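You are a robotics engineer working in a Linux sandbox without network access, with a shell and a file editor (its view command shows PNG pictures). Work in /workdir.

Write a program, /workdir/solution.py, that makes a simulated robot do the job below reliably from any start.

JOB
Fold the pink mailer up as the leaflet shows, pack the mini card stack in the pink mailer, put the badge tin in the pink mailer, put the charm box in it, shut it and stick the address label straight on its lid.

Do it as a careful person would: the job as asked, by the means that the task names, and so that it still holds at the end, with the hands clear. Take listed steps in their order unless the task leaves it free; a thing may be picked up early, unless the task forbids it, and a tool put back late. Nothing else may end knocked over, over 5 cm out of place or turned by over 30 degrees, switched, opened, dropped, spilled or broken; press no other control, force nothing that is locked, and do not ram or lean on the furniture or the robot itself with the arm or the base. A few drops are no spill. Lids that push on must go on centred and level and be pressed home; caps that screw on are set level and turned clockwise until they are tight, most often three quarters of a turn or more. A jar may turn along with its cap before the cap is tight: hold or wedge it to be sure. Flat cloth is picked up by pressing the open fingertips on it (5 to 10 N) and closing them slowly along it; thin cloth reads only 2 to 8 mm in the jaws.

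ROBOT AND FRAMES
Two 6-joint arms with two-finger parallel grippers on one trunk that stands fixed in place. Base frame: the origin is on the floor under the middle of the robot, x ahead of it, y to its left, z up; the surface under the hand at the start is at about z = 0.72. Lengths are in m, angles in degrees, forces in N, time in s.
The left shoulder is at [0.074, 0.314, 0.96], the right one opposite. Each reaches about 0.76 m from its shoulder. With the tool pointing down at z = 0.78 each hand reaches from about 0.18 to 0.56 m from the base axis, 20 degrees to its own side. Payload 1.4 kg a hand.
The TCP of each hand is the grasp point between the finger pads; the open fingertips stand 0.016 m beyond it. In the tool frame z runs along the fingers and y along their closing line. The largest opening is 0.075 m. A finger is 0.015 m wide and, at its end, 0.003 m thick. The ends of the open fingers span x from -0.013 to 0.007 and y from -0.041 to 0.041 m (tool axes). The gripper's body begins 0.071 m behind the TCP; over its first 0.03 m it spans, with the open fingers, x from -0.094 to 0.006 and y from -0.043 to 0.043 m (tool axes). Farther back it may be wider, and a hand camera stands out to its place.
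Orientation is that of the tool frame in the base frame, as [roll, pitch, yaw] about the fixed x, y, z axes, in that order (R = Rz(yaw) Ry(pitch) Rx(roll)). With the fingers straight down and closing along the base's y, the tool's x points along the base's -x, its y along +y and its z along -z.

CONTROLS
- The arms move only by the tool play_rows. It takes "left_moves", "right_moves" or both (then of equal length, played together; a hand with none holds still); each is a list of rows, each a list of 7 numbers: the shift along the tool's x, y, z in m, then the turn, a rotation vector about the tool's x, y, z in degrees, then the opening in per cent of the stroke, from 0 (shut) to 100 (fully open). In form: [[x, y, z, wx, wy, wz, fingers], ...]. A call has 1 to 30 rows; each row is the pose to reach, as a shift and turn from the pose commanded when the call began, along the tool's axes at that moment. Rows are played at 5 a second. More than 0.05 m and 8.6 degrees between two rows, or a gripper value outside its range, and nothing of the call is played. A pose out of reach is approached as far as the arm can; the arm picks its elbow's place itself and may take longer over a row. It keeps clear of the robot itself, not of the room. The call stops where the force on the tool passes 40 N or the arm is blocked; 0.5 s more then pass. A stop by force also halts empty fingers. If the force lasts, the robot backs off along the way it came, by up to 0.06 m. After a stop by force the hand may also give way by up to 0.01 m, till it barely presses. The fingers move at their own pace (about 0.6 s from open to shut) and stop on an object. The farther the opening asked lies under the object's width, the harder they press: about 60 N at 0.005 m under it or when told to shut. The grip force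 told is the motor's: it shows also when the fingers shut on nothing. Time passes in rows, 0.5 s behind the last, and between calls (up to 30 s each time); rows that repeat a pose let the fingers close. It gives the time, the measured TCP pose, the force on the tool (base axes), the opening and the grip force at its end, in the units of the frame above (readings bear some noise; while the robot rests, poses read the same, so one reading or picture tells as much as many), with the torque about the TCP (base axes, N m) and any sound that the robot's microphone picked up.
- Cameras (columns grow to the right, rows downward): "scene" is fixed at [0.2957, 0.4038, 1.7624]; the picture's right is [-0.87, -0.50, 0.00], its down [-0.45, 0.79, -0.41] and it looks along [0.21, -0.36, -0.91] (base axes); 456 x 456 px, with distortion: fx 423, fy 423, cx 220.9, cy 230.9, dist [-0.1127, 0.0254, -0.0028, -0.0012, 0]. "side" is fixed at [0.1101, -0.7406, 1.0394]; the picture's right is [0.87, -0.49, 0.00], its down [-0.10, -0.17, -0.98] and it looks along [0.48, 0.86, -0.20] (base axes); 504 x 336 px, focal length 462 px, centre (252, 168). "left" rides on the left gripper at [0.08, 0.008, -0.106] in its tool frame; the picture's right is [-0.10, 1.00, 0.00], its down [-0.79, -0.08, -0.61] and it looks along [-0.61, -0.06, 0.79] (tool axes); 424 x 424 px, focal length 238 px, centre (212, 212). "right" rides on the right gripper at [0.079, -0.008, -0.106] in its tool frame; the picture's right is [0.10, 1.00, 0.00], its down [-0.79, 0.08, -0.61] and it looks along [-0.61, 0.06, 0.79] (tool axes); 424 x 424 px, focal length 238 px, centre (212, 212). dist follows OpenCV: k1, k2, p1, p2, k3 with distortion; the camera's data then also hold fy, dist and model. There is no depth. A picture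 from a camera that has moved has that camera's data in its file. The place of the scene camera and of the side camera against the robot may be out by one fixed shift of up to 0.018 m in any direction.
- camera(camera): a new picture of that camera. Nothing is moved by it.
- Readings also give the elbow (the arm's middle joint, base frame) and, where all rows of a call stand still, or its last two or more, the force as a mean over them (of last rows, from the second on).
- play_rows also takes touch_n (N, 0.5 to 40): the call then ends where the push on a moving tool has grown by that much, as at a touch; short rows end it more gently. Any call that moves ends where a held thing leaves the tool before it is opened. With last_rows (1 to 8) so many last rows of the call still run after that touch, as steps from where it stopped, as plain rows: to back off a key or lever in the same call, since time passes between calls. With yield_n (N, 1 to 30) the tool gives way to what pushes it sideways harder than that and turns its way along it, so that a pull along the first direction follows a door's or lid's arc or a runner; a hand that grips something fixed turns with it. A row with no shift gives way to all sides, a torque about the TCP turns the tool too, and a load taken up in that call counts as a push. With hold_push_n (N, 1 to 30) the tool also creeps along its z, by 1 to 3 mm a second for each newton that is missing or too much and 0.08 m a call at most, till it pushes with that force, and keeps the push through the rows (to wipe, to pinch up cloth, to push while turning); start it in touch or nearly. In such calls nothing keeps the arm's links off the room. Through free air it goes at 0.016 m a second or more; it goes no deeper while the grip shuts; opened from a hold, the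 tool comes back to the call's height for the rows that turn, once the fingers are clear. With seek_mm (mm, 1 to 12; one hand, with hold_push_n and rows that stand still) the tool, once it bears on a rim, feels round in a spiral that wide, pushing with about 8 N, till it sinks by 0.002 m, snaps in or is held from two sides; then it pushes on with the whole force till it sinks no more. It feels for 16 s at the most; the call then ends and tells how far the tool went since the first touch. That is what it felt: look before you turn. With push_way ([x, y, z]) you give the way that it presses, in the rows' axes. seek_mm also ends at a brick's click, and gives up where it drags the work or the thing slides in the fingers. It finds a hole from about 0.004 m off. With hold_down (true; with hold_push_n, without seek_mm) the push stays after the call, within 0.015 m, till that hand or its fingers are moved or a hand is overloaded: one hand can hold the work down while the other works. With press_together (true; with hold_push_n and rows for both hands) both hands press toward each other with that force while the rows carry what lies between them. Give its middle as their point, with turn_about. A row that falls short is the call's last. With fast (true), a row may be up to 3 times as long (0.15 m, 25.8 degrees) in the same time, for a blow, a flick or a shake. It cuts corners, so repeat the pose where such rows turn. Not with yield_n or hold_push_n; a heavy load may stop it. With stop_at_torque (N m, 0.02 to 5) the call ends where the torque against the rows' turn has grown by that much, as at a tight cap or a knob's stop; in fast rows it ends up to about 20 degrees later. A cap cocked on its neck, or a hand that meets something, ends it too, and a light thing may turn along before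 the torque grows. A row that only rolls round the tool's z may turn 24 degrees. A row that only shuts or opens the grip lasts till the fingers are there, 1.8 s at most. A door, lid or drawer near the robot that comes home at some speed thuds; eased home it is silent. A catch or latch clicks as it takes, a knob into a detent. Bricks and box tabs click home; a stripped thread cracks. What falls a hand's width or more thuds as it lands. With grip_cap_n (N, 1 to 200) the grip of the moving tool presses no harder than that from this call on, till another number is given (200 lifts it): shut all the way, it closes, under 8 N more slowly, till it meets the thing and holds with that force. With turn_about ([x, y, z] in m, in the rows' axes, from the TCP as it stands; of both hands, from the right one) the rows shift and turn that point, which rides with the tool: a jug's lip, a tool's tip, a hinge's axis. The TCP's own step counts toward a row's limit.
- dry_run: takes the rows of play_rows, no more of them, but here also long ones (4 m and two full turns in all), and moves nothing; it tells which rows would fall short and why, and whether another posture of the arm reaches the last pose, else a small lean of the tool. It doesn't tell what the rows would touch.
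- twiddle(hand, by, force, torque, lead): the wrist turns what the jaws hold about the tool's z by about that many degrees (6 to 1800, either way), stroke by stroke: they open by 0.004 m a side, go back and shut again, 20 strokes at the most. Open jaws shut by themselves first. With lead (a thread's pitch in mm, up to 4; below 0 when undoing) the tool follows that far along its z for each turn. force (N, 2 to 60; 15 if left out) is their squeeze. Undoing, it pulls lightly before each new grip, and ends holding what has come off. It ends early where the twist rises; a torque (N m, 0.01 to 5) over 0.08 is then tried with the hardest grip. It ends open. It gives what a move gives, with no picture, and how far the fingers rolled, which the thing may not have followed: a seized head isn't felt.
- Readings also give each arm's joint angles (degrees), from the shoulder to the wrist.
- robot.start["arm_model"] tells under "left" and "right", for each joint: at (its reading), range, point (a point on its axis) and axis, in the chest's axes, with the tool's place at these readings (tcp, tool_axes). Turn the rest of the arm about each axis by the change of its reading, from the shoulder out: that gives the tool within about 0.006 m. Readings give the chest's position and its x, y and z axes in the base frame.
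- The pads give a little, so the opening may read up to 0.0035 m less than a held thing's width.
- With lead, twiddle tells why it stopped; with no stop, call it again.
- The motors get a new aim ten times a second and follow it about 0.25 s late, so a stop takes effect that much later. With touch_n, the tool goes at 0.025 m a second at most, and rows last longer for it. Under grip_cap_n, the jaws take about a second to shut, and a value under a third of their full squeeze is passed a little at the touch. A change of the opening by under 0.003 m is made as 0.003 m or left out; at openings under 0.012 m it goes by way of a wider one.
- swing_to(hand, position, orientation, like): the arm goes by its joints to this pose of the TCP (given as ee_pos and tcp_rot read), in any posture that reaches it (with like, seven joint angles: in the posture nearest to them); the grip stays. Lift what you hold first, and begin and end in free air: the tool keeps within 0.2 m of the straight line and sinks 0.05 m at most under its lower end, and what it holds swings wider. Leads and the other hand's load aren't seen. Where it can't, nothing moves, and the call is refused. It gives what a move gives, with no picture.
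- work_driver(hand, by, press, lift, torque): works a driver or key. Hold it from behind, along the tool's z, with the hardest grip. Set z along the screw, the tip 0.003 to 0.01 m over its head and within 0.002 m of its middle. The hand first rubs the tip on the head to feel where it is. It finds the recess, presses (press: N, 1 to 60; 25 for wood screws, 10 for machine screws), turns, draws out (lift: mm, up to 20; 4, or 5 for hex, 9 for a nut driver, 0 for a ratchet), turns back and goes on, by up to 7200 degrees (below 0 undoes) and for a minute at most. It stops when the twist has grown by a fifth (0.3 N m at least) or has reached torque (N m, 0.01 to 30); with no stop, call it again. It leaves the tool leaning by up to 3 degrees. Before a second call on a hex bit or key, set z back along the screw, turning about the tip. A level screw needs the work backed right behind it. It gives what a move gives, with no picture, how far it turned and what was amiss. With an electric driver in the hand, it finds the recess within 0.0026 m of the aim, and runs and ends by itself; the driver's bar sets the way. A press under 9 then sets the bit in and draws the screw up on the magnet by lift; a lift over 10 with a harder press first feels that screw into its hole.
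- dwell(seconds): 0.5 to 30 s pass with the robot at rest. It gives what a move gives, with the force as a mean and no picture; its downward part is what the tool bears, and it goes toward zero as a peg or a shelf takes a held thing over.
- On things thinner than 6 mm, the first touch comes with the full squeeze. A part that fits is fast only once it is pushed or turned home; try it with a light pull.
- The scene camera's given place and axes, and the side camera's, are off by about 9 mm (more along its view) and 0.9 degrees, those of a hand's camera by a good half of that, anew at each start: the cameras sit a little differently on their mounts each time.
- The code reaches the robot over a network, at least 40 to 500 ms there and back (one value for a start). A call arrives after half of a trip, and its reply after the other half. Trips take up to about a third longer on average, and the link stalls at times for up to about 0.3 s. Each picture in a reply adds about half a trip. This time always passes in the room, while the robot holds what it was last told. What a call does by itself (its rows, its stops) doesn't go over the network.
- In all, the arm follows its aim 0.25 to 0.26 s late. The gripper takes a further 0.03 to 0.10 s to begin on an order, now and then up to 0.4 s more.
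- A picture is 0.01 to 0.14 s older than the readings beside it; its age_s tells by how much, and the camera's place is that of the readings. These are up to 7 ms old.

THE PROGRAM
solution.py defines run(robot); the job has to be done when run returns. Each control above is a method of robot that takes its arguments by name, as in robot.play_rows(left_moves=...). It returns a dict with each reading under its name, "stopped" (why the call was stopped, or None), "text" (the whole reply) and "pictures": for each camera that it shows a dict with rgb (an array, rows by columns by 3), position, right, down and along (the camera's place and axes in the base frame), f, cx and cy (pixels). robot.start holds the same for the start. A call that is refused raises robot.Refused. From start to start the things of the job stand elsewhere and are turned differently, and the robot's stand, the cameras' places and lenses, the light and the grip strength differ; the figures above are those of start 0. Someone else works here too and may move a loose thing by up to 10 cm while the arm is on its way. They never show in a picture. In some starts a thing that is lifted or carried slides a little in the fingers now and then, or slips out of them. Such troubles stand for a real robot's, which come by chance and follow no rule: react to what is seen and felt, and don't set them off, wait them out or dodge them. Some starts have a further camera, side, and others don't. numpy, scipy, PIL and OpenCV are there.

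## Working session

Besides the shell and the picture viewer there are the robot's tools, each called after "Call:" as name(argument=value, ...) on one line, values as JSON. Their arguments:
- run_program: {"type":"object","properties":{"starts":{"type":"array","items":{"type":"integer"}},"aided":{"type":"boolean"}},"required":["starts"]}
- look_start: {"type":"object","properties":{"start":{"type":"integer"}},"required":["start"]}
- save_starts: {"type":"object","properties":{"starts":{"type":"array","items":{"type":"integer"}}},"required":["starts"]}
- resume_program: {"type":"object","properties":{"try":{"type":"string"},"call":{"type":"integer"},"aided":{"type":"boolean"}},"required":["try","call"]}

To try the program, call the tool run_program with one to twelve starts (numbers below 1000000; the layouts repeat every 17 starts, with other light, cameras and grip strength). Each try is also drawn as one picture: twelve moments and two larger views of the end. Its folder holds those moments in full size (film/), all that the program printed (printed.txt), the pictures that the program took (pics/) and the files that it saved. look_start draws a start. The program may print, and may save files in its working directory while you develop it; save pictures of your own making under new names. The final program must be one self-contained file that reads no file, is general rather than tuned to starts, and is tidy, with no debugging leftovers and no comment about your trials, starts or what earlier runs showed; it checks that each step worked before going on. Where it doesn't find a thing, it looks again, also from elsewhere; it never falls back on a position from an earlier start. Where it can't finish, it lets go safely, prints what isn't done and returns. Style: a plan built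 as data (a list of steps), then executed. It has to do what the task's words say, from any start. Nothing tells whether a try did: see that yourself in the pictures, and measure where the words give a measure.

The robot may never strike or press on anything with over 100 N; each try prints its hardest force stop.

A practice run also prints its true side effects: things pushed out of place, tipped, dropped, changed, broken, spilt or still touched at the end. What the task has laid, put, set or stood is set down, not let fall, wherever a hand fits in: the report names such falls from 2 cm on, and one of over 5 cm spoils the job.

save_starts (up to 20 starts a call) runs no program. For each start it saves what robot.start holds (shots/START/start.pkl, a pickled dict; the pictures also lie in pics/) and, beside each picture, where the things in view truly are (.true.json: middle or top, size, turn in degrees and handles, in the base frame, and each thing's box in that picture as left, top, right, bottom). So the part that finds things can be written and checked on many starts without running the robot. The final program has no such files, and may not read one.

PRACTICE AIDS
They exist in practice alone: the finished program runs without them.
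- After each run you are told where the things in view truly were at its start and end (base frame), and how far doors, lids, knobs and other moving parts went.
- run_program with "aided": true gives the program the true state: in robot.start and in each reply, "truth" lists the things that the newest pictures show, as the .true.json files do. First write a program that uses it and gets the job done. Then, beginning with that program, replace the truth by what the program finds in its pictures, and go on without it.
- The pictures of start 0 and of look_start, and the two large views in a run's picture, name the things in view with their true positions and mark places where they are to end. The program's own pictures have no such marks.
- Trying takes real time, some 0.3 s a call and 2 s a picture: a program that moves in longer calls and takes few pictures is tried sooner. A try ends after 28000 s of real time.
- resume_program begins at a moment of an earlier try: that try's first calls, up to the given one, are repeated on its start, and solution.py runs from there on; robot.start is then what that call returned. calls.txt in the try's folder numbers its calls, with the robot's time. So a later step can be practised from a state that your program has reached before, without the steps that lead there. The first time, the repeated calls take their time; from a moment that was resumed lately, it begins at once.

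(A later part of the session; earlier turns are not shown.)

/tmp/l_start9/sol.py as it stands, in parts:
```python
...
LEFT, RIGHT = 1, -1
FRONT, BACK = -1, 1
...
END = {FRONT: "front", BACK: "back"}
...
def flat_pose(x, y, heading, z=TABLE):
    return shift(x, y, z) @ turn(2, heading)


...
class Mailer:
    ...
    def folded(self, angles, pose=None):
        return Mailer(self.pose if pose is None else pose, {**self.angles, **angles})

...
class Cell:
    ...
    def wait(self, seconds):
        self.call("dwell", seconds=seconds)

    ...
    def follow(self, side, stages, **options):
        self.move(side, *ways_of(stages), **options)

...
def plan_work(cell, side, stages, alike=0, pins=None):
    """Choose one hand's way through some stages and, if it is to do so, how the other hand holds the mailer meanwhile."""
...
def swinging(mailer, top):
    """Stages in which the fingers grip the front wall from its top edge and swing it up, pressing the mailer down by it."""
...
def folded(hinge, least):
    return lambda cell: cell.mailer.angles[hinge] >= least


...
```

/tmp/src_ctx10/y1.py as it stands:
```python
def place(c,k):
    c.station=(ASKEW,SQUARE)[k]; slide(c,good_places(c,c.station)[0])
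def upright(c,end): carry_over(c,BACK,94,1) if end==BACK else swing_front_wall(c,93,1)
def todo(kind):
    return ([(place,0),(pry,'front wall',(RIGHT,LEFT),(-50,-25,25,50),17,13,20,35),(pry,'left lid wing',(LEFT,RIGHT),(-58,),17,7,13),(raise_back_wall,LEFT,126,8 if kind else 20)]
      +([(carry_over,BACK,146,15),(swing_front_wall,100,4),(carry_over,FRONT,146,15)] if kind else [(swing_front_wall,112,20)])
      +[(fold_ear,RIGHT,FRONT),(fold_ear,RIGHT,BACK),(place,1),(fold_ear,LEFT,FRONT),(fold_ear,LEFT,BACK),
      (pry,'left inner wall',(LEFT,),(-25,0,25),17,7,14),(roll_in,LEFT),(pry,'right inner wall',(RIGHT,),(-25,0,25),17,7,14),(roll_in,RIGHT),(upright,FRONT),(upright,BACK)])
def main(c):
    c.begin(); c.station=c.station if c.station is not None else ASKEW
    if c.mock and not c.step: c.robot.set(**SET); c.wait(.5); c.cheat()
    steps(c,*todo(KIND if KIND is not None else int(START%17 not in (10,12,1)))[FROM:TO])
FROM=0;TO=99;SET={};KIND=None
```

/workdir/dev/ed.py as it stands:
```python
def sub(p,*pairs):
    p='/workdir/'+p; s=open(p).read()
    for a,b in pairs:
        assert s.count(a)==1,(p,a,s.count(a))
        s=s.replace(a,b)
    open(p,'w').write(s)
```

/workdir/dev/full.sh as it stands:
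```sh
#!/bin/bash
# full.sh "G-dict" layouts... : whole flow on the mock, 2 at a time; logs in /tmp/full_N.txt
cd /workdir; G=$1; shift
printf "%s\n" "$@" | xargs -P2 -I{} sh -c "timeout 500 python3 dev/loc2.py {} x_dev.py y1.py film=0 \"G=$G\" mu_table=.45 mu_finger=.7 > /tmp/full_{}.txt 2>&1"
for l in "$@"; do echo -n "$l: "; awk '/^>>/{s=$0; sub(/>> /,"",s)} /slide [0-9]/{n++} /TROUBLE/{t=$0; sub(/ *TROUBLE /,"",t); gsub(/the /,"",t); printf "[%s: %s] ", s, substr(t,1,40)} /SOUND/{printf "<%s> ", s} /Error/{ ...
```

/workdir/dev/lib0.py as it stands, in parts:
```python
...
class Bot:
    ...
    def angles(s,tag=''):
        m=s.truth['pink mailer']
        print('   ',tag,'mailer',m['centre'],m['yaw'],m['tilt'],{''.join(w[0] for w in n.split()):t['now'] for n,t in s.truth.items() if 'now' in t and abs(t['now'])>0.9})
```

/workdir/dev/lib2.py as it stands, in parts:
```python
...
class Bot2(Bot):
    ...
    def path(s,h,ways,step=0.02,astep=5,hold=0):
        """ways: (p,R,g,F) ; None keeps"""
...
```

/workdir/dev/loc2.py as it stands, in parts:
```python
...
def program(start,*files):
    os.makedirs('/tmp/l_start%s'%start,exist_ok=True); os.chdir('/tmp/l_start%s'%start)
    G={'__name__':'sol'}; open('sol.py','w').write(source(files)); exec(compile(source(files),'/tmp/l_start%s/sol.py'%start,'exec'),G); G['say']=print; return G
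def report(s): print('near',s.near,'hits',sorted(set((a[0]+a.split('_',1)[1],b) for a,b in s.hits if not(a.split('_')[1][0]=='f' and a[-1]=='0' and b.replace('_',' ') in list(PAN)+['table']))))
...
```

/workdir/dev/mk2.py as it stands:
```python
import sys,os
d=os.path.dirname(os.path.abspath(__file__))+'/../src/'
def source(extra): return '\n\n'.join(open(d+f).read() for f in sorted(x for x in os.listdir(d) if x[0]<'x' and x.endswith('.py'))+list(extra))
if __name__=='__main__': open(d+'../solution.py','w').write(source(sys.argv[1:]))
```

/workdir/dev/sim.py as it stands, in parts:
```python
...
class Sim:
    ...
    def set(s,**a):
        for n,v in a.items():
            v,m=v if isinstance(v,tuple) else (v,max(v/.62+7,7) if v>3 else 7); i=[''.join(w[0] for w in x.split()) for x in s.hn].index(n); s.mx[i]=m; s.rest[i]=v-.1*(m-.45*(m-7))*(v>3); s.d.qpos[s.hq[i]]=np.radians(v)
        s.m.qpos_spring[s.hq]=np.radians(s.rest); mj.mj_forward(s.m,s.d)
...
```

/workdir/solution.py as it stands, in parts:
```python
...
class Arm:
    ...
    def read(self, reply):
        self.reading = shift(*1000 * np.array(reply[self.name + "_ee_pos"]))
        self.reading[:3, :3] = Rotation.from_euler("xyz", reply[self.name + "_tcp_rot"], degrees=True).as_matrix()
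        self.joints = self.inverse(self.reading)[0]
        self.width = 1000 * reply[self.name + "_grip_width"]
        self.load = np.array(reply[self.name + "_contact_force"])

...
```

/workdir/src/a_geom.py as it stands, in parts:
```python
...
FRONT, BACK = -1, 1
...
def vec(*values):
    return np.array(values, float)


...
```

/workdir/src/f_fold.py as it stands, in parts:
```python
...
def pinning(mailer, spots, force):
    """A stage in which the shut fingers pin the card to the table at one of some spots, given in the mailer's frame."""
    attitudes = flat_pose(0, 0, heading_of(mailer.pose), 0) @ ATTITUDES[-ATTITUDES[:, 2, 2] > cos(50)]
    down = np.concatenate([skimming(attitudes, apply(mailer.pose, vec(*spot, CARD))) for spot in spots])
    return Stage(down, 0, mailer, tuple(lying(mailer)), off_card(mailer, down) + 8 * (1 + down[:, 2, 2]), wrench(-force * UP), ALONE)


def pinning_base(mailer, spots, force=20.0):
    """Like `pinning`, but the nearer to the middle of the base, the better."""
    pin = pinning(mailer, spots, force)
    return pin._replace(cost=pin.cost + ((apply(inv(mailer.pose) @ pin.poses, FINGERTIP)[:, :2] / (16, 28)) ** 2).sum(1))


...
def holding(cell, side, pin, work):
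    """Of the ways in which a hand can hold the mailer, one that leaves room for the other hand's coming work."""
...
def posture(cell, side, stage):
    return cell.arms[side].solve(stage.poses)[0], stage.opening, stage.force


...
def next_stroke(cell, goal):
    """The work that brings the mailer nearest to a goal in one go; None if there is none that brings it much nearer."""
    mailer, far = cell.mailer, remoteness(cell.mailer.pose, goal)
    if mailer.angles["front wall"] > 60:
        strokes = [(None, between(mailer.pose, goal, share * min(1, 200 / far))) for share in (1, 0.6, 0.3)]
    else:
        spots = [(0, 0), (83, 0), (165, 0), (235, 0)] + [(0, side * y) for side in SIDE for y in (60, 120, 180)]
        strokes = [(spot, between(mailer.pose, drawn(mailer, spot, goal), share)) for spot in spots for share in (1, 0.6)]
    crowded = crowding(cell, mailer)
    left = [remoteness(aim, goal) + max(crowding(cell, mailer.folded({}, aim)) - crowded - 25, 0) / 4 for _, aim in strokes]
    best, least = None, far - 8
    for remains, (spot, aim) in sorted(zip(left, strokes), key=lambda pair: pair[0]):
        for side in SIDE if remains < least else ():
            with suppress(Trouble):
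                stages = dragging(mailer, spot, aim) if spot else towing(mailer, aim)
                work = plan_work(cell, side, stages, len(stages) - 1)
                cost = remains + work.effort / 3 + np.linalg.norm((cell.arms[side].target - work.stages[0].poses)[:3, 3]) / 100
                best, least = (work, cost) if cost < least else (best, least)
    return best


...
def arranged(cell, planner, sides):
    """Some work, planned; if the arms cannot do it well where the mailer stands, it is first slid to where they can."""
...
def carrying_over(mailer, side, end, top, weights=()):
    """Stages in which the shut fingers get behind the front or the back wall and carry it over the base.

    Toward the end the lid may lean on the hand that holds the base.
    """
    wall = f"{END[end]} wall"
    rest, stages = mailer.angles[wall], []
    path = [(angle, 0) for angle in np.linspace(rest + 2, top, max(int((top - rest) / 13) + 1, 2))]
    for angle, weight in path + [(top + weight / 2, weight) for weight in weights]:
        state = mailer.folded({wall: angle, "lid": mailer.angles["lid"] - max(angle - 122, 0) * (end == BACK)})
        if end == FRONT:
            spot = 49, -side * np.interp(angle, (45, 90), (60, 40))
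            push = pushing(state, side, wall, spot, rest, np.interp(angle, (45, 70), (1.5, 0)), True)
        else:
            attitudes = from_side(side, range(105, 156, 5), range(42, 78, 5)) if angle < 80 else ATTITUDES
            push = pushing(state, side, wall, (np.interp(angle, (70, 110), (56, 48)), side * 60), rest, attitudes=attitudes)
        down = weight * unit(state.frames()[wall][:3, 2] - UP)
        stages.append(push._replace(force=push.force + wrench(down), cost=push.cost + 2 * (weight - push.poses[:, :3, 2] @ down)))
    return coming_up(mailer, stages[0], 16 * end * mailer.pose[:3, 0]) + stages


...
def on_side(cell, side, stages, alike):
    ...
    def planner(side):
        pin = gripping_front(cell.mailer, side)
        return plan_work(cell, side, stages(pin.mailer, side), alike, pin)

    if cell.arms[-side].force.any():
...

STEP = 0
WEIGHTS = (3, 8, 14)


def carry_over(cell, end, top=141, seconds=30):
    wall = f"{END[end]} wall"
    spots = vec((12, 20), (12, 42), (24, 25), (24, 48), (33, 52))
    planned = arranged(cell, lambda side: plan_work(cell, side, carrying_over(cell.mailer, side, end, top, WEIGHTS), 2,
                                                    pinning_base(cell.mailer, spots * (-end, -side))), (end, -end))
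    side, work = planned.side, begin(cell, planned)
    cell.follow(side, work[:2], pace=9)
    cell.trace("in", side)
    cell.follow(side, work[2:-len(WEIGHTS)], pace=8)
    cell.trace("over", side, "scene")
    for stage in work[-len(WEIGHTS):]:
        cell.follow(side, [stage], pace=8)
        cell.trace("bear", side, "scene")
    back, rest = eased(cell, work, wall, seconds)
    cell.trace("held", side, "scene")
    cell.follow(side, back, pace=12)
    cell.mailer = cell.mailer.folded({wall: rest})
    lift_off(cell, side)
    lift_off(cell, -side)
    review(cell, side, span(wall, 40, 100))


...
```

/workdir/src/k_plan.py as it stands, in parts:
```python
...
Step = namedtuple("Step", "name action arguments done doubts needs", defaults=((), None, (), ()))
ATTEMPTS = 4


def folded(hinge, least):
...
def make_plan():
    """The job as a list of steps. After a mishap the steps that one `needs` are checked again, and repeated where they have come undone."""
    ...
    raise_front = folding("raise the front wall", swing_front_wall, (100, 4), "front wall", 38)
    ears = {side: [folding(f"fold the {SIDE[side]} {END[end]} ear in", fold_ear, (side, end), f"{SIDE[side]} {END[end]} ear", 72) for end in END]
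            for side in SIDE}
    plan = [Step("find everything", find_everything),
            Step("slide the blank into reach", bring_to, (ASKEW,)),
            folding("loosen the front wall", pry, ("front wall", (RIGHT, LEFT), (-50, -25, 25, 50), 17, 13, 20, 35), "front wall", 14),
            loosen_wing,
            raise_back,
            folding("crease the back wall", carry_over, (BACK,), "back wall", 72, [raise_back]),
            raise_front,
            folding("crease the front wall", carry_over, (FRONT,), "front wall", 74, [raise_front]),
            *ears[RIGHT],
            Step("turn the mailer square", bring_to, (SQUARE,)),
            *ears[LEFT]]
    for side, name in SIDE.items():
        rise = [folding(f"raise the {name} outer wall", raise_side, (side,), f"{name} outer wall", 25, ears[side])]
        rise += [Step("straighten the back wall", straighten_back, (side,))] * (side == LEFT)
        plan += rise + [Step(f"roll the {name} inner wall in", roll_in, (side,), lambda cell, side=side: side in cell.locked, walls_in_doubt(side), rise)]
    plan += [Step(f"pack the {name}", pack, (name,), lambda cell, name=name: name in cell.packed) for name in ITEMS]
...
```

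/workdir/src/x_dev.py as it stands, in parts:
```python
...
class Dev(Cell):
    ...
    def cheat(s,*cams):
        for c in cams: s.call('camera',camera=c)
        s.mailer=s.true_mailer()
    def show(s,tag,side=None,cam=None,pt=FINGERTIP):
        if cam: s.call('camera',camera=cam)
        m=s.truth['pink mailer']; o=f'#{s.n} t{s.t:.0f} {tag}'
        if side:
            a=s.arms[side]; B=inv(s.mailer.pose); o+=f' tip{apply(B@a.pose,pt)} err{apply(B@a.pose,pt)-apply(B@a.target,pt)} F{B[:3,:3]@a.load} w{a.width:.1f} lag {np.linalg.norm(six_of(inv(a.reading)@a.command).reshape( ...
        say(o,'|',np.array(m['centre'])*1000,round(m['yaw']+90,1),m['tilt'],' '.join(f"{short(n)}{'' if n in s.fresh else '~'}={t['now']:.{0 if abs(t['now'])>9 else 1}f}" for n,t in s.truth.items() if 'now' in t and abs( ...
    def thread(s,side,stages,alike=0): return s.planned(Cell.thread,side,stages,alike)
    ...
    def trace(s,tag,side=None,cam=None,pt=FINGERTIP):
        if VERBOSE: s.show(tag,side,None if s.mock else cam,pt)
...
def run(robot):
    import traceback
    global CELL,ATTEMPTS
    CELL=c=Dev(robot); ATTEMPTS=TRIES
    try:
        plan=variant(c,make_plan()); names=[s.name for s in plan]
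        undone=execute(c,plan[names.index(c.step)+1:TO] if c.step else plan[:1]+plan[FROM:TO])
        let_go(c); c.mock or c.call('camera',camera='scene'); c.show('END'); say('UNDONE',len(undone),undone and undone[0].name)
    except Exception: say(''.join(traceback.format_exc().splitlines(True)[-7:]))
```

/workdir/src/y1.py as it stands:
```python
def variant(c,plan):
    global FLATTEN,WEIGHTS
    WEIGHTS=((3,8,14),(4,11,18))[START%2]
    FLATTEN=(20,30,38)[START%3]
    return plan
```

```bash
cd /workdir; cat > /tmp/t1.py <<'E'
import sys; sys.path.insert(0,'/workdir/dev')
from loc2 import *
s=Sim(9,pose=(.38,-.0655,31.3),mu_table=.45,mu_finger=.7); G=program('9','x_dev.py'); c=G['CELL']=G['Dev'](s); G['find_everything'](c)
s.set(fw=(20,40),bw=(84,140),llw=-5); c.wait(1); c.cheat(); globals().update({k:v for k,v in G.items() if k[0]!='_' and k!='s'})
c.blocks={}
for P in [(380,-66,31),(395,-65,20),(340,-150,20),(400,-50,4),(430,-130,40)]:
  for top in (100,110,118,126):
    c.mailer=c.mailer.folded({},flat_pose(*P)); print(P,top)
    for side in (RIGHT,LEFT):
        try: w=plan_work(c, side, swinging(c.mailer, top), 10)
        except Trouble as e: pass
E
timeout 100 python3 /tmp/t1.py | paste - - - | cut -c1-250 | sed 's/thread//g; s/[0-9.]*s room//g'
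```

```text
(380, -66, 31) 100	    right  17 effort 4 {'table': (-4, 1)} -74/36/59 -93/107/31	   NO WAY left [380. -66.  31.]
(380, -66, 31) 110	    right  15 effort 4 {'table': (-4, 1)} -74/36/59 -95/121/36	   NO WAY left [380. -66.  31.]
(380, -66, 31) 118	    right  2 effort 5 {'table': (-4, 1)} -74/36/59 -98/129/40	   NO WAY left [380. -66.  31.]
(380, -66, 31) 126	   NO WAY right [380. -66.  31.]	   NO WAY left [380. -66.  31.]
(395, -65, 20) 100	   NO WAY right [395. -65.  20.]	   NO WAY left [395. -65.  20.]
(395, -65, 20) 110	   NO WAY right [395. -65.  20.]	   NO WAY left [395. -65.  20.]
(395, -65, 20) 118	   NO WAY right [395. -65.  20.]	   NO WAY left [395. -65.  20.]
(395, -65, 20) 126	   NO WAY right [395. -65.  20.]	   NO WAY left [395. -65.  20.]
(340, -150, 20) 100	   NO WAY right [ 340. -150.   20.]	   NO WAY left [ 340. -150.   20.]
(340, -150, 20) 110	   NO WAY right [ 340. -150.   20.]	   NO WAY left [ 340. -150.   20.]
(340, -150, 20) 118	   NO WAY right [ 340. -150.   20.]	   NO WAY left [ 340. -150.   20.]
(340, -150, 20) 126	   NO WAY right [ 340. -150.   20.]	   NO WAY left [ 340. -150.   20.]
(400, -50, 4) 100	   NO WAY right [400. -50.   4.]	   NO WAY left [400. -50.   4.]
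(400, -50, 4) 110	   NO WAY right [400. -50.   4.]	   NO WAY left [400. -50.   4.]
(400, -50, 4) 118	   NO WAY right [400. -50.   4.]	   NO WAY left [400. -50.   4.]
(400, -50, 4) 126	   NO WAY right [400. -50.   4.]	   NO WAY left [400. -50.   4.]
(430, -130, 40) 100	    right  24 effort 0 {} -85/12/55 -91/135/14	   NO WAY left [ 430. -130.   40.]
(430, -130, 40) 110	    right  11 effort 1 {} -90/-0/54 -90/180/20	   NO WAY left [ 430. -130.   40.]
(430, -130, 40) 118	   NO WAY right [ 430. -130.   40.]	   NO WAY left [ 430. -130.   40.]
(430, -130, 40) 126	   NO WAY right [ 430. -130.   40.]	   NO WAY left [ 430. -130.   40.]
```

```bash
cd /workdir; sed -i 's/fw=(20,40)/fw=(54,100)/; s/(100,110,118,126)/(112,120,128,135)/' /tmp/t1.py; timeout 100 python3 /tmp/t1.py | paste - - - | cut -c1-250 | sed 's/thread//g; s/[0-9.]*s room//g'
```

```text
(380, -66, 31) 112	    right  12 effort 1 {} -80/44/46 -96/123/37	    left  38 effort 16 {'mailer': (-7, 10)} -104/-55/52 -82/-114/45
(380, -66, 31) 120	    right  1 effort 28 {'mailer': (-9, 10)} -80/44/46 -98/131/41	   NO WAY left [380. -66.  31.]
(380, -66, 31) 128	   NO WAY right [380. -66.  31.]	   NO WAY left [380. -66.  31.]
(380, -66, 31) 135	   NO WAY right [380. -66.  31.]	   NO WAY left [380. -66.  31.]
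(395, -65, 20) 112	    right  20 effort 1 {} -80/44/46 -96/123/37	   NO WAY left [395. -65.  20.]
(395, -65, 20) 120	    right  7 effort 2 {'mailer': (-2, 10)} -76/55/52 -101/121/48	   NO WAY left [395. -65.  20.]
(395, -65, 20) 128	   NO WAY right [395. -65.  20.]	   NO WAY left [395. -65.  20.]
(395, -65, 20) 135	   NO WAY right [395. -65.  20.]	   NO WAY left [395. -65.  20.]
(340, -150, 20) 112	    right  23 effort 1 {} -76/55/52 -98/114/45	   NO WAY left [ 340. -150.   20.]
(340, -150, 20) 120	    right  12 effort 2 {} -76/55/52 -101/121/48	   NO WAY left [ 340. -150.   20.]
(340, -150, 20) 128	   NO WAY right [ 340. -150.   20.]	   NO WAY left [ 340. -150.   20.]
(340, -150, 20) 135	   NO WAY right [ 340. -150.   20.]	   NO WAY left [ 340. -150.   20.]
(400, -50, 4) 112	    right  10 effort 1 {} -76/55/52 -98/114/45	    left  12 effort 15 {'beam': (-3, 2), 'mailer': (-7, 10)} -104/-55/52 -82/-114/45
(400, -50, 4) 120	    right  11 effort 2 {} -76/55/52 -101/121/48	   NO WAY left [400. -50.   4.]
(400, -50, 4) 128	   NO WAY right [400. -50.   4.]	   NO WAY left [400. -50.   4.]
(400, -50, 4) 135	   NO WAY right [400. -50.   4.]	   NO WAY left [400. -50.   4.]
(430, -130, 40) 112	    right  7 effort 2 {} -90/-0/37 -90/180/22	    left  33 effort 1 {} -104/-55/52 -82/-114/45
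(430, -130, 40) 120	    right  4 effort 33 {'beam': (-8, 0), 'mailer': (-11, 9)} 90/-0/37 90/180/30	   NO WAY left [ 430. -130.   40.]
(430, -130, 40) 128	   NO WAY right [ 430. -130.   40.]	   NO WAY left [ 430. -130.   40.]
(430, -130, 40) 135	   NO WAY right [ 430. -130.   40.]	   NO WAY left [ 430. -130.   40.]
```

```bash
cd /workdir; python3 - <<'E'
import sys; sys.path.insert(0,'dev')
import os; os.chdir('dev')
from ed import sub
sub('src/f_fold.py',("spot = 49, -side * np.interp(angle, (45, 90), (60, 40))","spot = 49, -side * np.interp(angle, (45, 90), ALONG)"),("STEP = 0\n","STEP = 0\nALONG = (60, 40)\n"))
E
grep -n '"front wall"' src/a_geom.py | cut -c1-200; cat > /tmp/t1.py <<'E'
import sys; sys.path.insert(0,'/workdir/dev')
from loc2 import *
s=Sim(9,pose=(.38,-.0655,31.3),mu_table=.45,mu_finger=.7); G=program('9','x_dev.py'); c=G['CELL']=G['Dev'](s); G['find_everything'](c)
s.set(fw=(54,100),bw=(85,140),llw=-5); c.wait(1); c.cheat(); globals().update({k:v for k,v in G.items() if k[0]!='_' and k!='s'})
c.blocks={}; side=RIGHT; end=FRONT
for P in [(380,-66,31),(340,-150,20),(430,-130,40)]:
  c.mailer=c.mailer.folded({},flat_pose(*P))
  for A in ((60,40),(-26,-26)):
    G['ALONG']=A
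    for spots in ([(22,70),(30,75)],[(22,100)],[(22,125)]):
        print(P,A,spots,end=' '); spots=vec(*spots)
        G['say']=lambda *a:None
        try:
            w=plan_work(c, side, carrying_over(c.mailer, side, end, 141, WEIGHTS), 2, pinning_base(c.mailer, spots * (-end, -side)))
            G['say']=lambda *a:print(*a,end=' '); pin=pinning(c.mailer, spots * (-end, -side),20); holding(c,-side,pin,w.stages); c.thread(side,[st._replace(poses=st.poses[None],other=posture(c,-side,w.pin)) for st in w.stages]); print()
        except Trouble as e: print('   ',side,e)
E
timeout 200 python3 /tmp/t1.py | cut -c1-250 | sed 's/thread//g; s/[0-9.]*s room//g'
```

```text
141:        ("front wall", "base", (-HALF_DEPTH, 0, 180), strip(62.5, EAR_HINGE)),
(380, -66, 31) (60, 40) [(22, 70), (30, 75)]     left  24 effort 23 {'mailer': (-6, 7)} -160/-100/48     right  30 effort 18 {} -100/45/36 -100/30/24 
(380, -66, 31) (60, 40) [(22, 100)]     left  10 effort 8 {} 40/-67/36     right  30 effort 18 {} -100/45/36 -100/30/24 
(380, -66, 31) (60, 40) [(22, 125)]     left  40 effort 3 {'mailer': (-2, 0)} 20/-112/36     right  30 effort 18 {} -100/45/36 -100/30/24 
(380, -66, 31) (-26, -26) [(22, 70), (30, 75)]     left  24 effort 23 {'mailer': (-6, 7)} -160/-100/48     right  6 effort 31 {} -100/22/36 
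(380, -66, 31) (-26, -26) [(22, 100)]     left  10 effort 8 {} 40/-67/36     right  6 effort 31 {} -100/22/36 
(380, -66, 31) (-26, -26) [(22, 125)]     left  40 effort 3 {'mailer': (-2, 0)} 20/-112/36     right  6 effort 31 {} -100/22/36 
(340, -150, 20) (60, 40) [(22, 70), (30, 75)]     left  34 effort 27 {'mailer': (-6, 7)} -160/-100/48     right  17 effort 21 {} -100/45/36 -100/30/24 
(340, -150, 20) (60, 40) [(22, 100)]     left  8 effort 10 {'mailer': (-2, 13)} -180/-112/36     right  17 effort 21 {} -100/45/36 -100/30/24 
(340, -150, 20) (60, 40) [(22, 125)]     left  39 effort 4 {'mailer': (-2, 0)} 20/-112/36     right  17 effort 21 {} -100/45/36 -100/30/24 
(340, -150, 20) (-26, -26) [(22, 70), (30, 75)]     left  34 effort 27 {'mailer': (-6, 7)} -160/-100/48     right  9 effort 33 {'beam': (-2, 1), 'mailer': (-1, 2)} -100/60/24 -100/30/24 
(340, -150, 20) (-26, -26) [(22, 100)]     left  8 effort 10 {'mailer': (-2, 13)} -180/-112/36     right  9 effort 33 {'beam': (-2, 1), 'mailer': (-1, 2)} -100/60/24 -100/30/24 
(340, -150, 20) (-26, -26) [(22, 125)]     left  39 effort 4 {'mailer': (-2, 0)} 20/-112/36     right  9 effort 33 {'beam': (-2, 1), 'mailer': (-1, 2)} -100/60/24 -100/30/24 
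(430, -130, 40) (60, 40) [(22, 70), (30, 75)]     left  40 effort 32 {'mailer': (-6, 7)} -160/-100/48     right  28 effort 16 {} -100/40/48 -100/30/24 
(430, -130, 40) (60, 40) [(22, 100)]     left  57 effort 12 {'mailer': (-3, 8)} -100/-68/36     right  28 effort 16 {} -100/40/48 -100/30/24 
(430, -130, 40) (60, 40) [(22, 125)]     left  63 effort 5 {} -100/-60/24     right  28 effort 16 {} -100/40/48 -100/30/24 
(430, -130, 40) (-26, -26) [(22, 70), (30, 75)]     left  40 effort 32 {'mailer': (-6, 7)} -160/-100/48     right  23 effort 25 {} -120/40/48 -120/30/24 
(430, -130, 40) (-26, -26) [(22, 100)]     left  26 effort 14 {'mailer': (-2, 13)} -180/-112/36 -180/-113/36     right  23 effort 25 {} -120/40/48 -120/30/24 
(430, -130, 40) (-26, -26) [(22, 125)]     left  20 effort 7 {'mailer': (-2, 0)} 20/-112/36     right  23 effort 25 {} -120/40/48 -120/30/24 
```

```bash
cd /workdir/dev; python3 - <<'E'
from ed import sub
sub('src/f_fold.py',
('''def carry_over(cell, end, top=141, seconds=30):
    wall = f"{END[end]} wall"
    spots = vec((12, 20), (12, 42), (24, 25), (24, 48), (33, 52))
    planned = arranged(cell, lambda side: plan_work(cell, side, carrying_over(cell.mailer, side, end, top, WEIGHTS), 2,
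                                                    pinning_base(cell.mailer, spots * (-end, -side))), (end, -end))
''','''def carry_over(cell, end, top, weights, seconds):
    wall = f"{END[end]} wall"
    spots = vec((12, 20), (12, 42), (24, 25), (24, 48), (33, 52)) if end == BACK else vec((24, 48), (22, 72), (22, 102))
    planned = arranged(cell, lambda side: plan_work(cell, side, carrying_over(cell.mailer, side, end, top, weights), 2,
                                                    pinning_base(cell.mailer, spots * (-end, -side))), (end, -end))
'''),
('''    cell.follow(side, work[2:-len(WEIGHTS)], pace=8)
    cell.trace("over", side, "scene")
    for stage in work[-len(WEIGHTS):]:
''','''    cell.follow(side, work[2:-len(weights)], pace=8)
    cell.trace("over", side, "scene")
    for stage in work[-len(weights):]:
'''),("WEIGHTS = (3, 8, 14)\n",""))
sub('src/k_plan.py',("carry_over, (BACK,)","carry_over, (BACK, 141, WEIGHTS, 30)"),("carry_over, (FRONT,)","carry_over, (FRONT, 138, (3,), 15)"),
('"front wall", 74, [raise_front]','"front wall", 68, [raise_front]'),("ATTEMPTS = 4\n","ATTEMPTS = 4\nWEIGHTS = (3, 8, 14)\n"))
sub('src/x_dev.py',("plan=variant(c,make_plan())","variant(c); plan=make_plan()"))
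sub('src/y1.py',("def variant(c,plan):","def variant(c):"),("    return plan\n",""))
E
cd ..; cat > /tmp/t2.py <<'E'
import sys; sys.path.insert(0,'/workdir/dev')
from loc2 import *
mu,A=eval(sys.argv[1])
s=Sim(9,pose=(.38,-.0655,31.3),mu_table=mu,mu_finger=.7); G=program('9','x_dev.py'); c=G['CELL']=G['Dev'](s); G['find_everything'](c)
s.set(fw=(54,100),bw=(85,140),llw=-5); c.wait(1); c.cheat(); G['ALONG']=A; G['carry_over'](c,G['FRONT'],138,(3,),2); c.show('done'); report(s)
E
for a in ".45,(60,40)" ".3,(60,40)"; do timeout 100 python3 /tmp/t2.py "$a" | grep -v "^   thread" | cut -c1-200 > /tmp/a1 &  timeout 100 python3 /tmp/t2.py "${a%%,*},(-26,-26)" | grep -v "^   thread" | cut -c1-200 > /tmp/a2; wait; cat /tmp/a1 /tmp/a2; done
```

```text
#8 t19 in tip[-102.3  -55.4   37.3] err[-0.3  0.1  0.1] F[-1.7 -3.8  6. ] w-0.0 lag [5. 1.] | [380.1 -65.6 721.4] 31.3 0.0 fw=49 bw=80 llw=-5.0
#9 t23 over tip[-20.  -47.   36.3] err[-2.1 -7.  -1. ] F[-11.5  -2.9  10.5] w-0.0 lag [9. 1.] | [382.2 -64.7 721.4] 32.2 0.0 fw=135 bw=79 lfe=-2.0 llw=-5.0 rfe=-2.1
#10 t24 bear tip[-19.1 -47.1  36. ] err[-2.2 -7.1 -0.4] F[-12.9  -2.2  14.5] w-0.0 lag [13.  2.] | [382.6 -64.6 721.4] 32.4 0.0 fw=136 bw=79 lfe=-2.7 llw=-5.0 rfe=-2.7
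#11 t26 held tip[-18.8 -47.   36. ] err[-1.9 -7.  -0.4] F[-12.   -3.2  13.6] w-0.0 lag [13.  2.] | [382.8 -64.5 721.4] 32.5 0.0 fw=136 bw=79 lfe=-3.1 llw=-5.0 rfe=-3.1
#16 t42 done | [382.9 -64.4 721.4] 32.5 0.0 fw=76 bw=77 llw=-5.0
near {'d': 0.045, 'who': ('left_rail', 'beam'), 'call': 15} hits []
#8 t20 in tip[-103.4   26.    36.6] err[-0.1 -0.   0.2] F[-3.  -3.7  9. ] w-0.0 lag [3. 0.] | [380.1 -65.6 721.4] 31.3 0.0 fw=49 bw=80 llw=-5.0
#9 t24 over tip[-21.3  25.7  35.9] err[-4.6 -0.3 -0.2] F[-11.4  -1.6  12.3] w-0.1 lag [11.  1.] | [380.2 -65.5 721.4] 31.3 0.0 fw=135 bw=79 lfe=-2.0 llw=-5.0 rfe=-2.0
#10 t25 bear tip[-20.9  25.6  35.5] err[-5.  -0.4  0.3] F[-13.8  -1.   17.2] w-0.0 lag [12.  2.] | [380.2 -65.5 721.4] 31.3 0.0 fw=136 bw=79 lfe=-3.0 llw=-5.0 rfe=-3.0
#11 t27 held tip[-20.8  25.7  35.4] err[-5.  -0.3  0.2] F[-13.1  -2.   16.4] w-0.0 lag [12.  2.] | [380.2 -65.5 721.4] 31.4 0.0 fw=136 bw=79 lfe=-3.5 llw=-5.0 rfe=-3.5
#16 t43 done | [380.3 -65.5 721.4] 31.4 0.0 fw=76 bw=77 llw=-5.0
near {'d': 0.013, 'who': ('right_cap7', 'beam'), 'call': 8} hits []
#8 t19 in tip[-102.3  -55.4   37.3] err[-0.3  0.1  0.1] F[-1.7 -3.8  6. ] w-0.0 lag [5. 1.] | [380.1 -65.6 721.4] 31.3 0.0 fw=49 bw=80 llw=-5.0
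#9 t23 over tip[-18.6 -47.4  36.4] err[-0.8 -7.4 -0.9] F[-10.4  -2.6   9.9] w-0.0 lag [9. 1.] | [383.5 -64.3 721.4] 32.7 0.0 fw=135 bw=79 lfe=-1.7 llw=-5.0 rfe=-1.7
#10 t24 bear tip[-17.2 -47.4  36. ] err[-0.3 -7.4 -0.4] F[-11.6  -1.7  13.5] w-0.0 lag [13.  2.] | [384.1 -64.1 721.4] 33.0 0.0 fw=135 bw=79 lfe=-2.4 llw=-5.0 rfe=-2.5
#11 t26 held tip[-17.  -47.4  35.9] err[-0.2 -7.4 -0.5] F[-10.7  -2.7  12.7] w-0.0 lag [13.  2.] | [384.2 -64.  721.4] 33.1 0.0 fw=135 bw=79 lfe=-2.9 llw=-5.0 rfe=-2.9
#16 t42 done | [384.3 -63.9 721.4] 33.1 0.0 fw=76 bw=77 llw=-5.0
near {'d': 0.045, 'who': ('left_rail', 'beam'), 'call': 15} hits []
#8 t20 in tip[-103.4   26.    36.6] err[-0.1 -0.   0.2] F[-3.  -3.7  9. ] w-0.0 lag [3. 0.] | [380.1 -65.6 721.4] 31.3 0.0 fw=49 bw=80 llw=-5.0
#9 t24 over tip[-21.3  25.7  35.8] err[-4.6 -0.3 -0.3] F[-11.4  -1.6  12.2] w-0.1 lag [11.  1.] | [380.3 -65.6 721.4] 31.3 0.0 fw=135 bw=79 lfe=-2.0 llw=-5.0 rfe=-2.0
#10 t25 bear tip[-20.8  25.7  35.5] err[-5.  -0.3  0.3] F[-13.8  -0.9  17.1] w-0.0 lag [12.  2.] | [380.3 -65.6 721.4] 31.4 0.0 fw=136 bw=79 lfe=-3.0 llw=-5.0 rfe=-3.0
#11 t27 held tip[-20.8  25.7  35.4] err[-5.  -0.3  0.2] F[-13.1  -1.9  16.4] w-0.0 lag [12.  2.] | [380.4 -65.5 721.4] 31.4 0.0 fw=136 bw=79 lfe=-3.5 llw=-5.0 rfe=-3.5
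#16 t43 done | [380.4 -65.5 721.4] 31.4 0.0 fw=76 bw=77 llw=-5.0
near {'d': 0.013, 'who': ('right_cap7', 'beam'), 'call': 8} hits []
```

```bash
cd /workdir/dev; python3 - <<'E'
from ed import sub
sub('src/f_fold.py',("np.interp(angle, (45, 90), ALONG)","np.interp(angle, (45, 90), (60, 34))"),("ALONG = (60, 40)\n",""),('if mailer.angles["front wall"] > 60:','if mailer.angles["front wall"] > 55:'))
E
cd ..; sed -i 's/timeout 500/timeout 270/' dev/full.sh; time dev/full.sh "{'TRIES':1,'TO':18}" 2 7 9 16
```

```text
2: <roll the left inner wall in> <roll the right inner wall in> END roll the right inner wall in t718 slides 16  [(lf-1_1, left_inner_wall), (lrail, lid), (rf-1_1, front_wall), (rf1_1, front_wall), (rf1_1, right_front_ear), (rf1_1, right_inner_wall), (rrail, lid)]
7: <roll the left inner wall in> <roll the right inner wall in> END roll the right inner wall in t720 slides 17  [(lcap7, left_inner_wall), (lf-1_1, left_inner_wall), (lf-1_1, left_lid_wing), (lf1_1, left_lid_wing), (lf1_1, left_outer_wall), (lrail, lid), (lrail, table), (rf-1_1, front_wall), (rf1_1, front_wall), (rf1_1, right_front_ear), (rf1_1, right_inner_wall), (rrail, front_wall), (rrail, tuck_flap)]
9: <roll the left inner wall in> <roll the right inner wall in> END roll the right inner wall in t712 slides 15  [(lf-1_1, left_inner_wall), (lrail, lid), (rf-1_1, front_wall), (rf1_1, front_wall), (rf1_1, right_front_ear), (rf1_1, right_inner_wall), (rrail, right_front_ear), (rrail, tuck_flap)]
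16: <roll the left inner wall in> <roll the right inner wall in> END roll the right inner wall in t730 slides 19  [(lf-1_1, left_lid_wing), (lf1_1, left_lid_wing), (lf1_1, left_outer_wall), (lrail, lid), (rcap3, tuck_flap), (rf-1_1, front_wall), (rf1_1, front_wall), (rf1_1, right_front_ear), (rf1_1, right_inner_wall), (rrail, right_front_ear), (rrail, tuck_flap)]
real	6m19.301s
user	11m59.088s
sys	0m0.635s
```

```bash
cd /workdir; python3 dev/mk2.py x_dev.py y1.py; python3 -c "import ast;ast.parse(open('solution.py').read())"; cp -r src dev/src_053; timeout 250 python3 dev/loc2.py 5 x_dev.py y1.py film=0 "G={'CALIBRATE':1,'TO':3,'TRIES':2}" mu_table=.45 mu_finger=.7 2>&1 | tail -22 | cut -c1-220
```

```text
>> find everything
  File "/tmp/l_start5/sol.py", line 1136, in <genexpr>
    pose = next((pose for area in areas for pose in [locate(picture, thing, *area)] if pose is not None), None)
                                                     ~~~~~~^^^^^^^^^^^^^^^^^^^^^^^
  File "/tmp/l_start5/sol.py", line 2454, in locate
    name=[n for n in THINGS if THINGS[n] is thing][0]; t=c.truth[name]; p.rating=1; h=heading_of(near)
                                                         ~~~~~~~^^^^^^
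KeyError: 'mat'

near {'d': 0.1, 'who': ('left_cap1', 'beam'), 'call': 1} hits []
```

```bash
cd /workdir; cat > /tmp/t3.py <<'E'
import sys; sys.path.insert(0,'/workdir/dev')
from loc2 import *
L=int(sys.argv[1]); s=Sim(L,mu_table=.45,mu_finger=.7); G=program(str(L),'x_dev.py'); c=G['CELL']=G['Dev'](s); G['locate']=G['real_locate']; G['CALIBRATE']=1
cam=s.camera; real=[1]
def camera(camera):
    r=cam(camera=camera)
    if camera=='scene' and real[0]: r['pictures']['scene']=s.S0['pictures']['scene']
    return r
s.camera=camera; cal=G['calibrate']
def calibrate(c): real[0]=0; cal(c); real[0]=1
G['calibrate']=calibrate
G['VERBOSE']=0; G['find_everything'](c); real[0]=0
for p in G['overviews'](c): print(p.eye)
G['review'](c,1,G['span']('front wall',0,90)); G['let_go'](c); G['take_stock'](c,G['make_plan']()[4]); print('ok')
E
timeout 250 python3 /tmp/t3.py 5 2>&1 | tail -22 | cut -c1-200
```

```text
   misfits [0.3 0.9 1.1 0.8 2.8 0.9 2.2 1.4 1.7 1.2 2.  2.8 1.9 1.4 1.  0.4]
    address label [1.6 0.2 0.5]
    mini card stack [ 2.2 -2.9  0.3]
    badge tin [  1.1  -4.2 -80.5]
    charm box [ 0.8 -2.9 -0.5]
G [-0.6  0.3  0.   0.   0.  -0.1]
[ 550.3   -3.5 1878.4]
[ 339.7  399.9 1029.2]
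[ 339.8  199.8 1029. ]
[ 328.6   -2.2 1025.3]
[ 339.8 -399.8 1028.6]
[ 339.9 -199.7 1028.9]
[ 328.9    2.2 1025.5]
   look #79 203 1.00 d[-0.7  0.6 -0.1  0.1 -0.4  0. ] moved[-0.7  0.6  0. ] ±0.4 
   look #81 319 0.99 d[-0.1  0.  -0.1  0.1 -0.4  0. ] moved[ 0.6 -0.6 -0. ] ±0.6 bw=0±2(0)
   look #84 213 1.00 d[ 1.3 -1.3  0.1  0.  -0.1  0.1] moved[ 1.4 -1.3  0.1] ±0.5 llw=-0±2(-0)
ok
```

Call:
run_program(starts=[2,5,7,9,16,18,6,8,13,12,14,15], aided=true)

```text
start 2: the program ran to its end; ended at 404 s after 321 calls; force stops 0; side effects: none; picture: runs/050_start2/film.png
truly, at the start (base frame, m): pink mailer middle [0.266, -0.216, 0.721], turned -66.0 degrees; mini card stack middle [0.551, 0.203, 0.734], turned -61.0 degrees; pink mailer inside top [0.27, -0.214, 0.723], turned -66.0 degrees; badge tin middle [0.478, 0.147, 0.734], turned -75.0 degrees; charm box middle [0.384, 0.135, 0.734], turned -70.0 degrees; address label middle [0.43, -0.528, 0.795], turned -102.0 degrees; pink mailer right outer wall middle [0.314, -0.326, 0.721], turned to -0.0 degrees (shut 90.0, open 0.0); pink mailer right back ear middle [0.384, -0.282, 0.721], turned to 0.0 degrees (shut 90.0, open 0.0); pink mailer right wall top middle [0.328, -0.358, 0.721], turned to -0.0 degrees (shut 90.0, open 0.0); pink mailer back wall middle [0.342, -0.183, 0.721], turned to -0.0 degrees (shut 90.0, open 0.0); pink mailer right front ear middle [0.234, -0.347, 0.721], turned to -0.0 degrees (shut 90.0, open 0.0); pink mailer right inner wall middle [0.342, -0.389, 0.721], turned to -0.0 degrees (shut 90.0, open 0.0); pink mailer front wall middle [0.19, -0.249, 0.721], turned to 0.0 degrees (shut 90.0, open 0.0); pink mailer right lid wing middle [0.457, -0.242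, 0.721], turned to 0.0 degrees (shut 90.0, open 0.0); pink mailer lid middle [0.417, -0.15, 0.721], turned to -0.0 degrees (shut 90.0, open 0.0); pink mailer left back ear middle [0.298, -0.085, 0.721], turned to 0.0 degrees (shut 90.0, open 0.0)
truly, at the end (base frame, m): pink mailer middle [0.363, -0.129, 0.722], turned -65.0 degrees; mini card stack middle [0.551, 0.203, 0.734], turned -61.0 degrees; pink mailer inside top [0.366, -0.127, 0.723], turned -65.0 degrees; badge tin middle [0.478, 0.147, 0.734], turned -75.0 degrees; charm box middle [0.384, 0.135, 0.734], turned -70.0 degrees; address label middle [0.43, -0.528, 0.795], turned -102.0 degrees; label feeder middle [0.473, -0.538, 0.757], turned -102.0 degrees; pink mailer right front ear middle [0.334, -0.26, 0.722], turned to 0.5 degrees (shut 90.0, open 0.0); pink mailer right inner wall middle [0.442, -0.3, 0.722], turned to -0.0 degrees (shut 90.0, open 0.0); pink mailer right wall top middle [0.428, -0.269, 0.722], turned to -0.0 degrees (shut 90.0, open 0.0); pink mailer right outer wall middle [0.413, -0.238, 0.722], turned to 0.4 degrees (shut 90.0, open 0.0); pink mailer front wall middle [0.288, -0.163, 0.722], turned to 0.2 degrees (shut 90.0, open 0.0)
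truly, parts that move: pink mailer right outer wall turns from 90 (shut) to 0 (open) degrees: -0 at the start, -0 to 0.4 on the way, 0.4 at the end; pink mailer right back ear turns from 90 (shut) to 0 (open) degrees: 0 at the start, 0 to 0 on the way, 0 at the end; pink mailer right wall top turns from 90 (shut) to 0 (open) degrees: -0 at the start, -0 to -0 on the way, -0 at the end; pink mailer back wall turns from 90 (shut) to 0 (open) degrees: -0 at the start, -0 to -0 on the way, -0 at the end; pink mailer right front ear turns from 90 (shut) to 0 (open) degrees: -0 at the start, -0 to 0.5 on the way, 0.5 at the end; pink mailer right inner wall turns from 90 (shut) to 0 (open) degrees: -0 at the start, -0 to -0 on the way, -0 at the end; pink mailer front wall turns from 90 (shut) to 0 (open) degrees: 0 at the start, 0 to 0.8 on the way, 0.2 at the end; pink mailer right lid wing turns from 90 (shut) to 0 (open) degrees: 0 at the start, 0 to 0.1 on the way, 0.1 at the end
Trouble as I tried to loosen the front wall: it has not come out as it should
Trouble as I tried to loosen the front wall: it has not come out as it should
Trouble as I tried to loosen the front wall: it has not come out as it should

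start 5: the program ran to its end; ended at 1007 s after 515 calls; force stops 0; side effects: none; picture: runs/050_start5/film.png
truly, at the start (base frame, m): pink mailer middle [0.438, -0.15, 0.721], turned -55.0 degrees; mini card stack middle [0.465, 0.209, 0.734], turned 89.0 degrees; pink mailer inside top [0.441, -0.148, 0.723], turned -55.0 degrees; badge tin middle [0.557, 0.221, 0.734], turned 75.0 degrees; charm box middle [0.644, 0.182, 0.734], turned 80.0 degrees; address label middle [0.469, -0.506, 0.795], turned -93.0 degrees; pink mailer left front ear middle [0.31, -0.108, 0.721], turned to -0.0 degrees (shut 90.0, open 0.0); pink mailer front wall middle [0.37, -0.197, 0.721], turned to 0.0 degrees (shut 90.0, open 0.0); pink mailer left outer wall middle [0.37, -0.051, 0.721], turned to -0.0 degrees (shut 90.0, open 0.0); pink mailer left wall top middle [0.35, -0.022, 0.721], turned to -0.0 degrees (shut 90.0, open 0.0); pink mailer left inner wall middle [0.331, 0.006, 0.721], turned to -0.0 degrees (shut 90.0, open 0.0); pink mailer right front ear middle [0.432, -0.285, 0.721], turned to -0.0 degrees (shut 90.0, open 0.0); pink mailer left back ear middle [0.444, -0.015, 0.721], turned to 0.0 degrees (shut 90.0, open 0.0); pink mailer back wall middle [0.506, -0.103, 0.721], turned to -0.0 degrees (shut 90.0, open 0.0); pink mailer right outer wall middle [0.506, -0.249, 0.721], turned to -0.0 degrees (shut 90.0, open 0.0); pink mailer right wall top middle [0.526, -0.277, 0.721], turned to -0.0 degrees (shut 90.0, open 0.0)
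truly, at the end (base frame, m): pink mailer middle [0.381, -0.072, 0.721], turned -83.0 degrees; mini card stack middle [0.465, 0.209, 0.734], turned 89.0 degrees; pink mailer inside top [0.385, -0.071, 0.723], turned -83.0 degrees; badge tin middle [0.557, 0.221, 0.734], turned 75.0 degrees; charm box middle [0.644, 0.182, 0.734], turned 80.0 degrees; address label middle [0.469, -0.506, 0.795], turned -93.0 degrees; label feeder middle [0.513, -0.509, 0.757], turned -93.0 degrees; pink mailer right inner wall middle [0.404, -0.259, 0.722], turned to 0.1 degrees (shut 90.0, open 0.0); pink mailer right wall top middle [0.4, -0.226, 0.722], turned to -0.1 degrees (shut 90.0, open 0.0); pink mailer right lid wing middle [0.455, -0.164, 0.834], turned to -1.0 degrees (shut 90.0, open 0.0); pink mailer right front ear middle [0.358, -0.159, 0.754], turned to 93.3 degrees (shut 90.0, open 0.0); pink mailer right outer wall middle [0.395, -0.191, 0.722], turned to 0.1 degrees (shut 90.0, open 0.0); pink mailer right back ear middle [0.423, -0.153, 0.753], turned to 88.9 degrees (shut 90.0, open 0.0)
truly, parts that move: pink mailer left front ear turns from 90 (shut) to 0 (open) degrees: -0 at the start, -6.6 to 151.8 on the way, 89.9 at the end; pink mailer front wall turns from 90 (shut) to 0 (open) degrees: 0 at the start, 0 to 138.1 on the way, 82.2 at the end; pink mailer left outer wall turns from 90 (shut) to 0 (open) degrees: -0 at the start, -0 to 90.9 on the way, 61.8 at the end; pink mailer left wall top turns from 90 (shut) to 0 (open) degrees: -0 at the start, -0.1 to 99.4 on the way, 66.2 at the end; pink mailer left inner wall turns from 90 (shut) to 0 (open) degrees: -0 at the start, -0.2 to 38.7 on the way, 18.5 at the end; pink mailer right front ear turns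 from 90 (shut) to 0 (open) degrees: -0 at the start, -6.6 to 157.3 on the way, 93.3 at the end; pink mailer left back ear turns from 90 (shut) to 0 (open) degrees: 0 at the start, -27.9 to 153.4 on the way, 86.8 at the end; pink mailer back wall turns from 90 (shut) to 0 (open) degrees: -0 at the start, -0.1 to 146.9 on the way, 84.8 at the end
Trouble as I tried to roll the left inner wall in: a move ended early (stopped in row 3 (left hand): the held thing left the tool; the commanded pose is now the measured one)
Trouble as I tried to roll the left inner wall in: the arms cannot get at the work
Trouble as I tried to roll the left inner wall in: it has not come out as it should

start 7: the program ran to its end; ended at 1181 s after 569 calls; force stops 0; side effects: none; picture: runs/050_start7/film.png
truly, at the start (base frame, m): pink mailer middle [0.278, -0.12, 0.721], turned -68.0 degrees; mini card stack middle [0.409, 0.217, 0.734], turned -80.0 degrees; pink mailer inside top [0.281, -0.118, 0.723], turned -68.0 degrees; badge tin middle [0.322, 0.187, 0.734], turned -94.0 degrees; charm box middle [0.229, 0.207, 0.734], turned -89.0 degrees; address label middle [0.348, -0.449, 0.795], turned -116.0 degrees; pink mailer right outer wall middle [0.323, -0.231, 0.721], turned to -0.0 degrees (shut 90.0, open 0.0); pink mailer right back ear middle [0.394, -0.188, 0.721], turned to 0.0 degrees (shut 90.0, open 0.0); pink mailer right wall top middle [0.336, -0.263, 0.721], turned to -0.0 degrees (shut 90.0, open 0.0); pink mailer right inner wall middle [0.349, -0.294, 0.721], turned to -0.0 degrees (shut 90.0, open 0.0); pink mailer back wall middle [0.355, -0.088, 0.721], turned to -0.0 degrees (shut 90.0, open 0.0); pink mailer right front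 ear middle [0.243, -0.25, 0.721], turned to -0.0 degrees (shut 90.0, open 0.0); pink mailer right lid wing middle [0.468, -0.15, 0.721], turned to 0.0 degrees (shut 90.0, open 0.0); pink mailer front wall middle [0.201, -0.151, 0.721], turned to 0.0 degrees (shut 90.0, open 0.0); pink mailer left inner wall middle [0.206, 0.055, 0.721], turned to -0.0 degrees (shut 90.0, open 0.0); pink mailer left wall top middle [0.219, 0.024, 0.721], turned to -0.0 degrees (shut 90.0, open 0.0)
truly, at the end (base frame, m): pink mailer middle [0.371, -0.072, 0.721], turned -86.0 degrees; mini card stack middle [0.409, 0.217, 0.734], turned -80.0 degrees; pink mailer inside top [0.375, -0.071, 0.723], turned -86.0 degrees; badge tin middle [0.322, 0.187, 0.734], turned -94.0 degrees; charm box middle [0.229, 0.207, 0.734], turned -89.0 degrees; address label middle [0.348, -0.449, 0.795], turned -116.0 degrees; label feeder middle [0.387, -0.469, 0.757], turned -116.0 degrees; pink mailer right inner wall middle [0.385, -0.26, 0.722], turned to 0.0 degrees (shut 90.0, open 0.0); gift project board middle [0.319, 0.217, 0.723], turned -84.0 degrees; pink mailer right wall top middle [0.383, -0.226, 0.722], turned to -0.1 degrees (shut 90.0, open 0.0); pink mailer right lid wing middle [0.444, -0.167, 0.832], turned to -0.9 degrees (shut 90.0, open 0.0); pink mailer right outer wall middle [0.38, -0.191, 0.722], turned to 0.1 degrees (shut 90.0, open 0.0); pink mailer right front ear middle [0.345, -0.158, 0.754], turned to 92.8 degrees (shut 90.0, open 0.0); pink mailer right back ear middle [0.406, -0.156, 0.751], turned to 86.5 degrees (shut 90.0, open 0.0)
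truly, parts that move: pink mailer right outer wall turns from 90 (shut) to 0 (open) degrees: -0 at the start, -0 to 2.9 on the way, 0.1 at the end; pink mailer right back ear turns from 90 (shut) to 0 (open) degrees: 0 at the start, -76.3 to 146.6 on the way, 86.5 at the end; pink mailer right wall top turns from 90 (shut) to 0 (open) degrees: -0 at the start, -0.1 to 1.6 on the way, -0.1 at the end; pink mailer right inner wall turns from 90 (shut) to 0 (open) degrees: -0 at the start, -0.1 to 0.1 on the way, 0 at the end; pink mailer back wall turns from 90 (shut) to 0 (open) degrees: -0 at the start, -0.1 to 160.5 on the way, 91.1 at the end; pink mailer right front ear turns from 90 (shut) to 0 (open) degrees: -0 at the start, -4.8 to 160.6 on the way, 92.8 at the end; pink mailer right lid wing turns from 90 (shut) to 0 (open) degrees: 0 at the start, -5.7 to 0.2 on the way, -0.9 at the end; pink mailer front wall turns from 90 (shut) to 0 (open) degrees: 0 at the start, 0 to 138.2 on the way, 82.6 at the end
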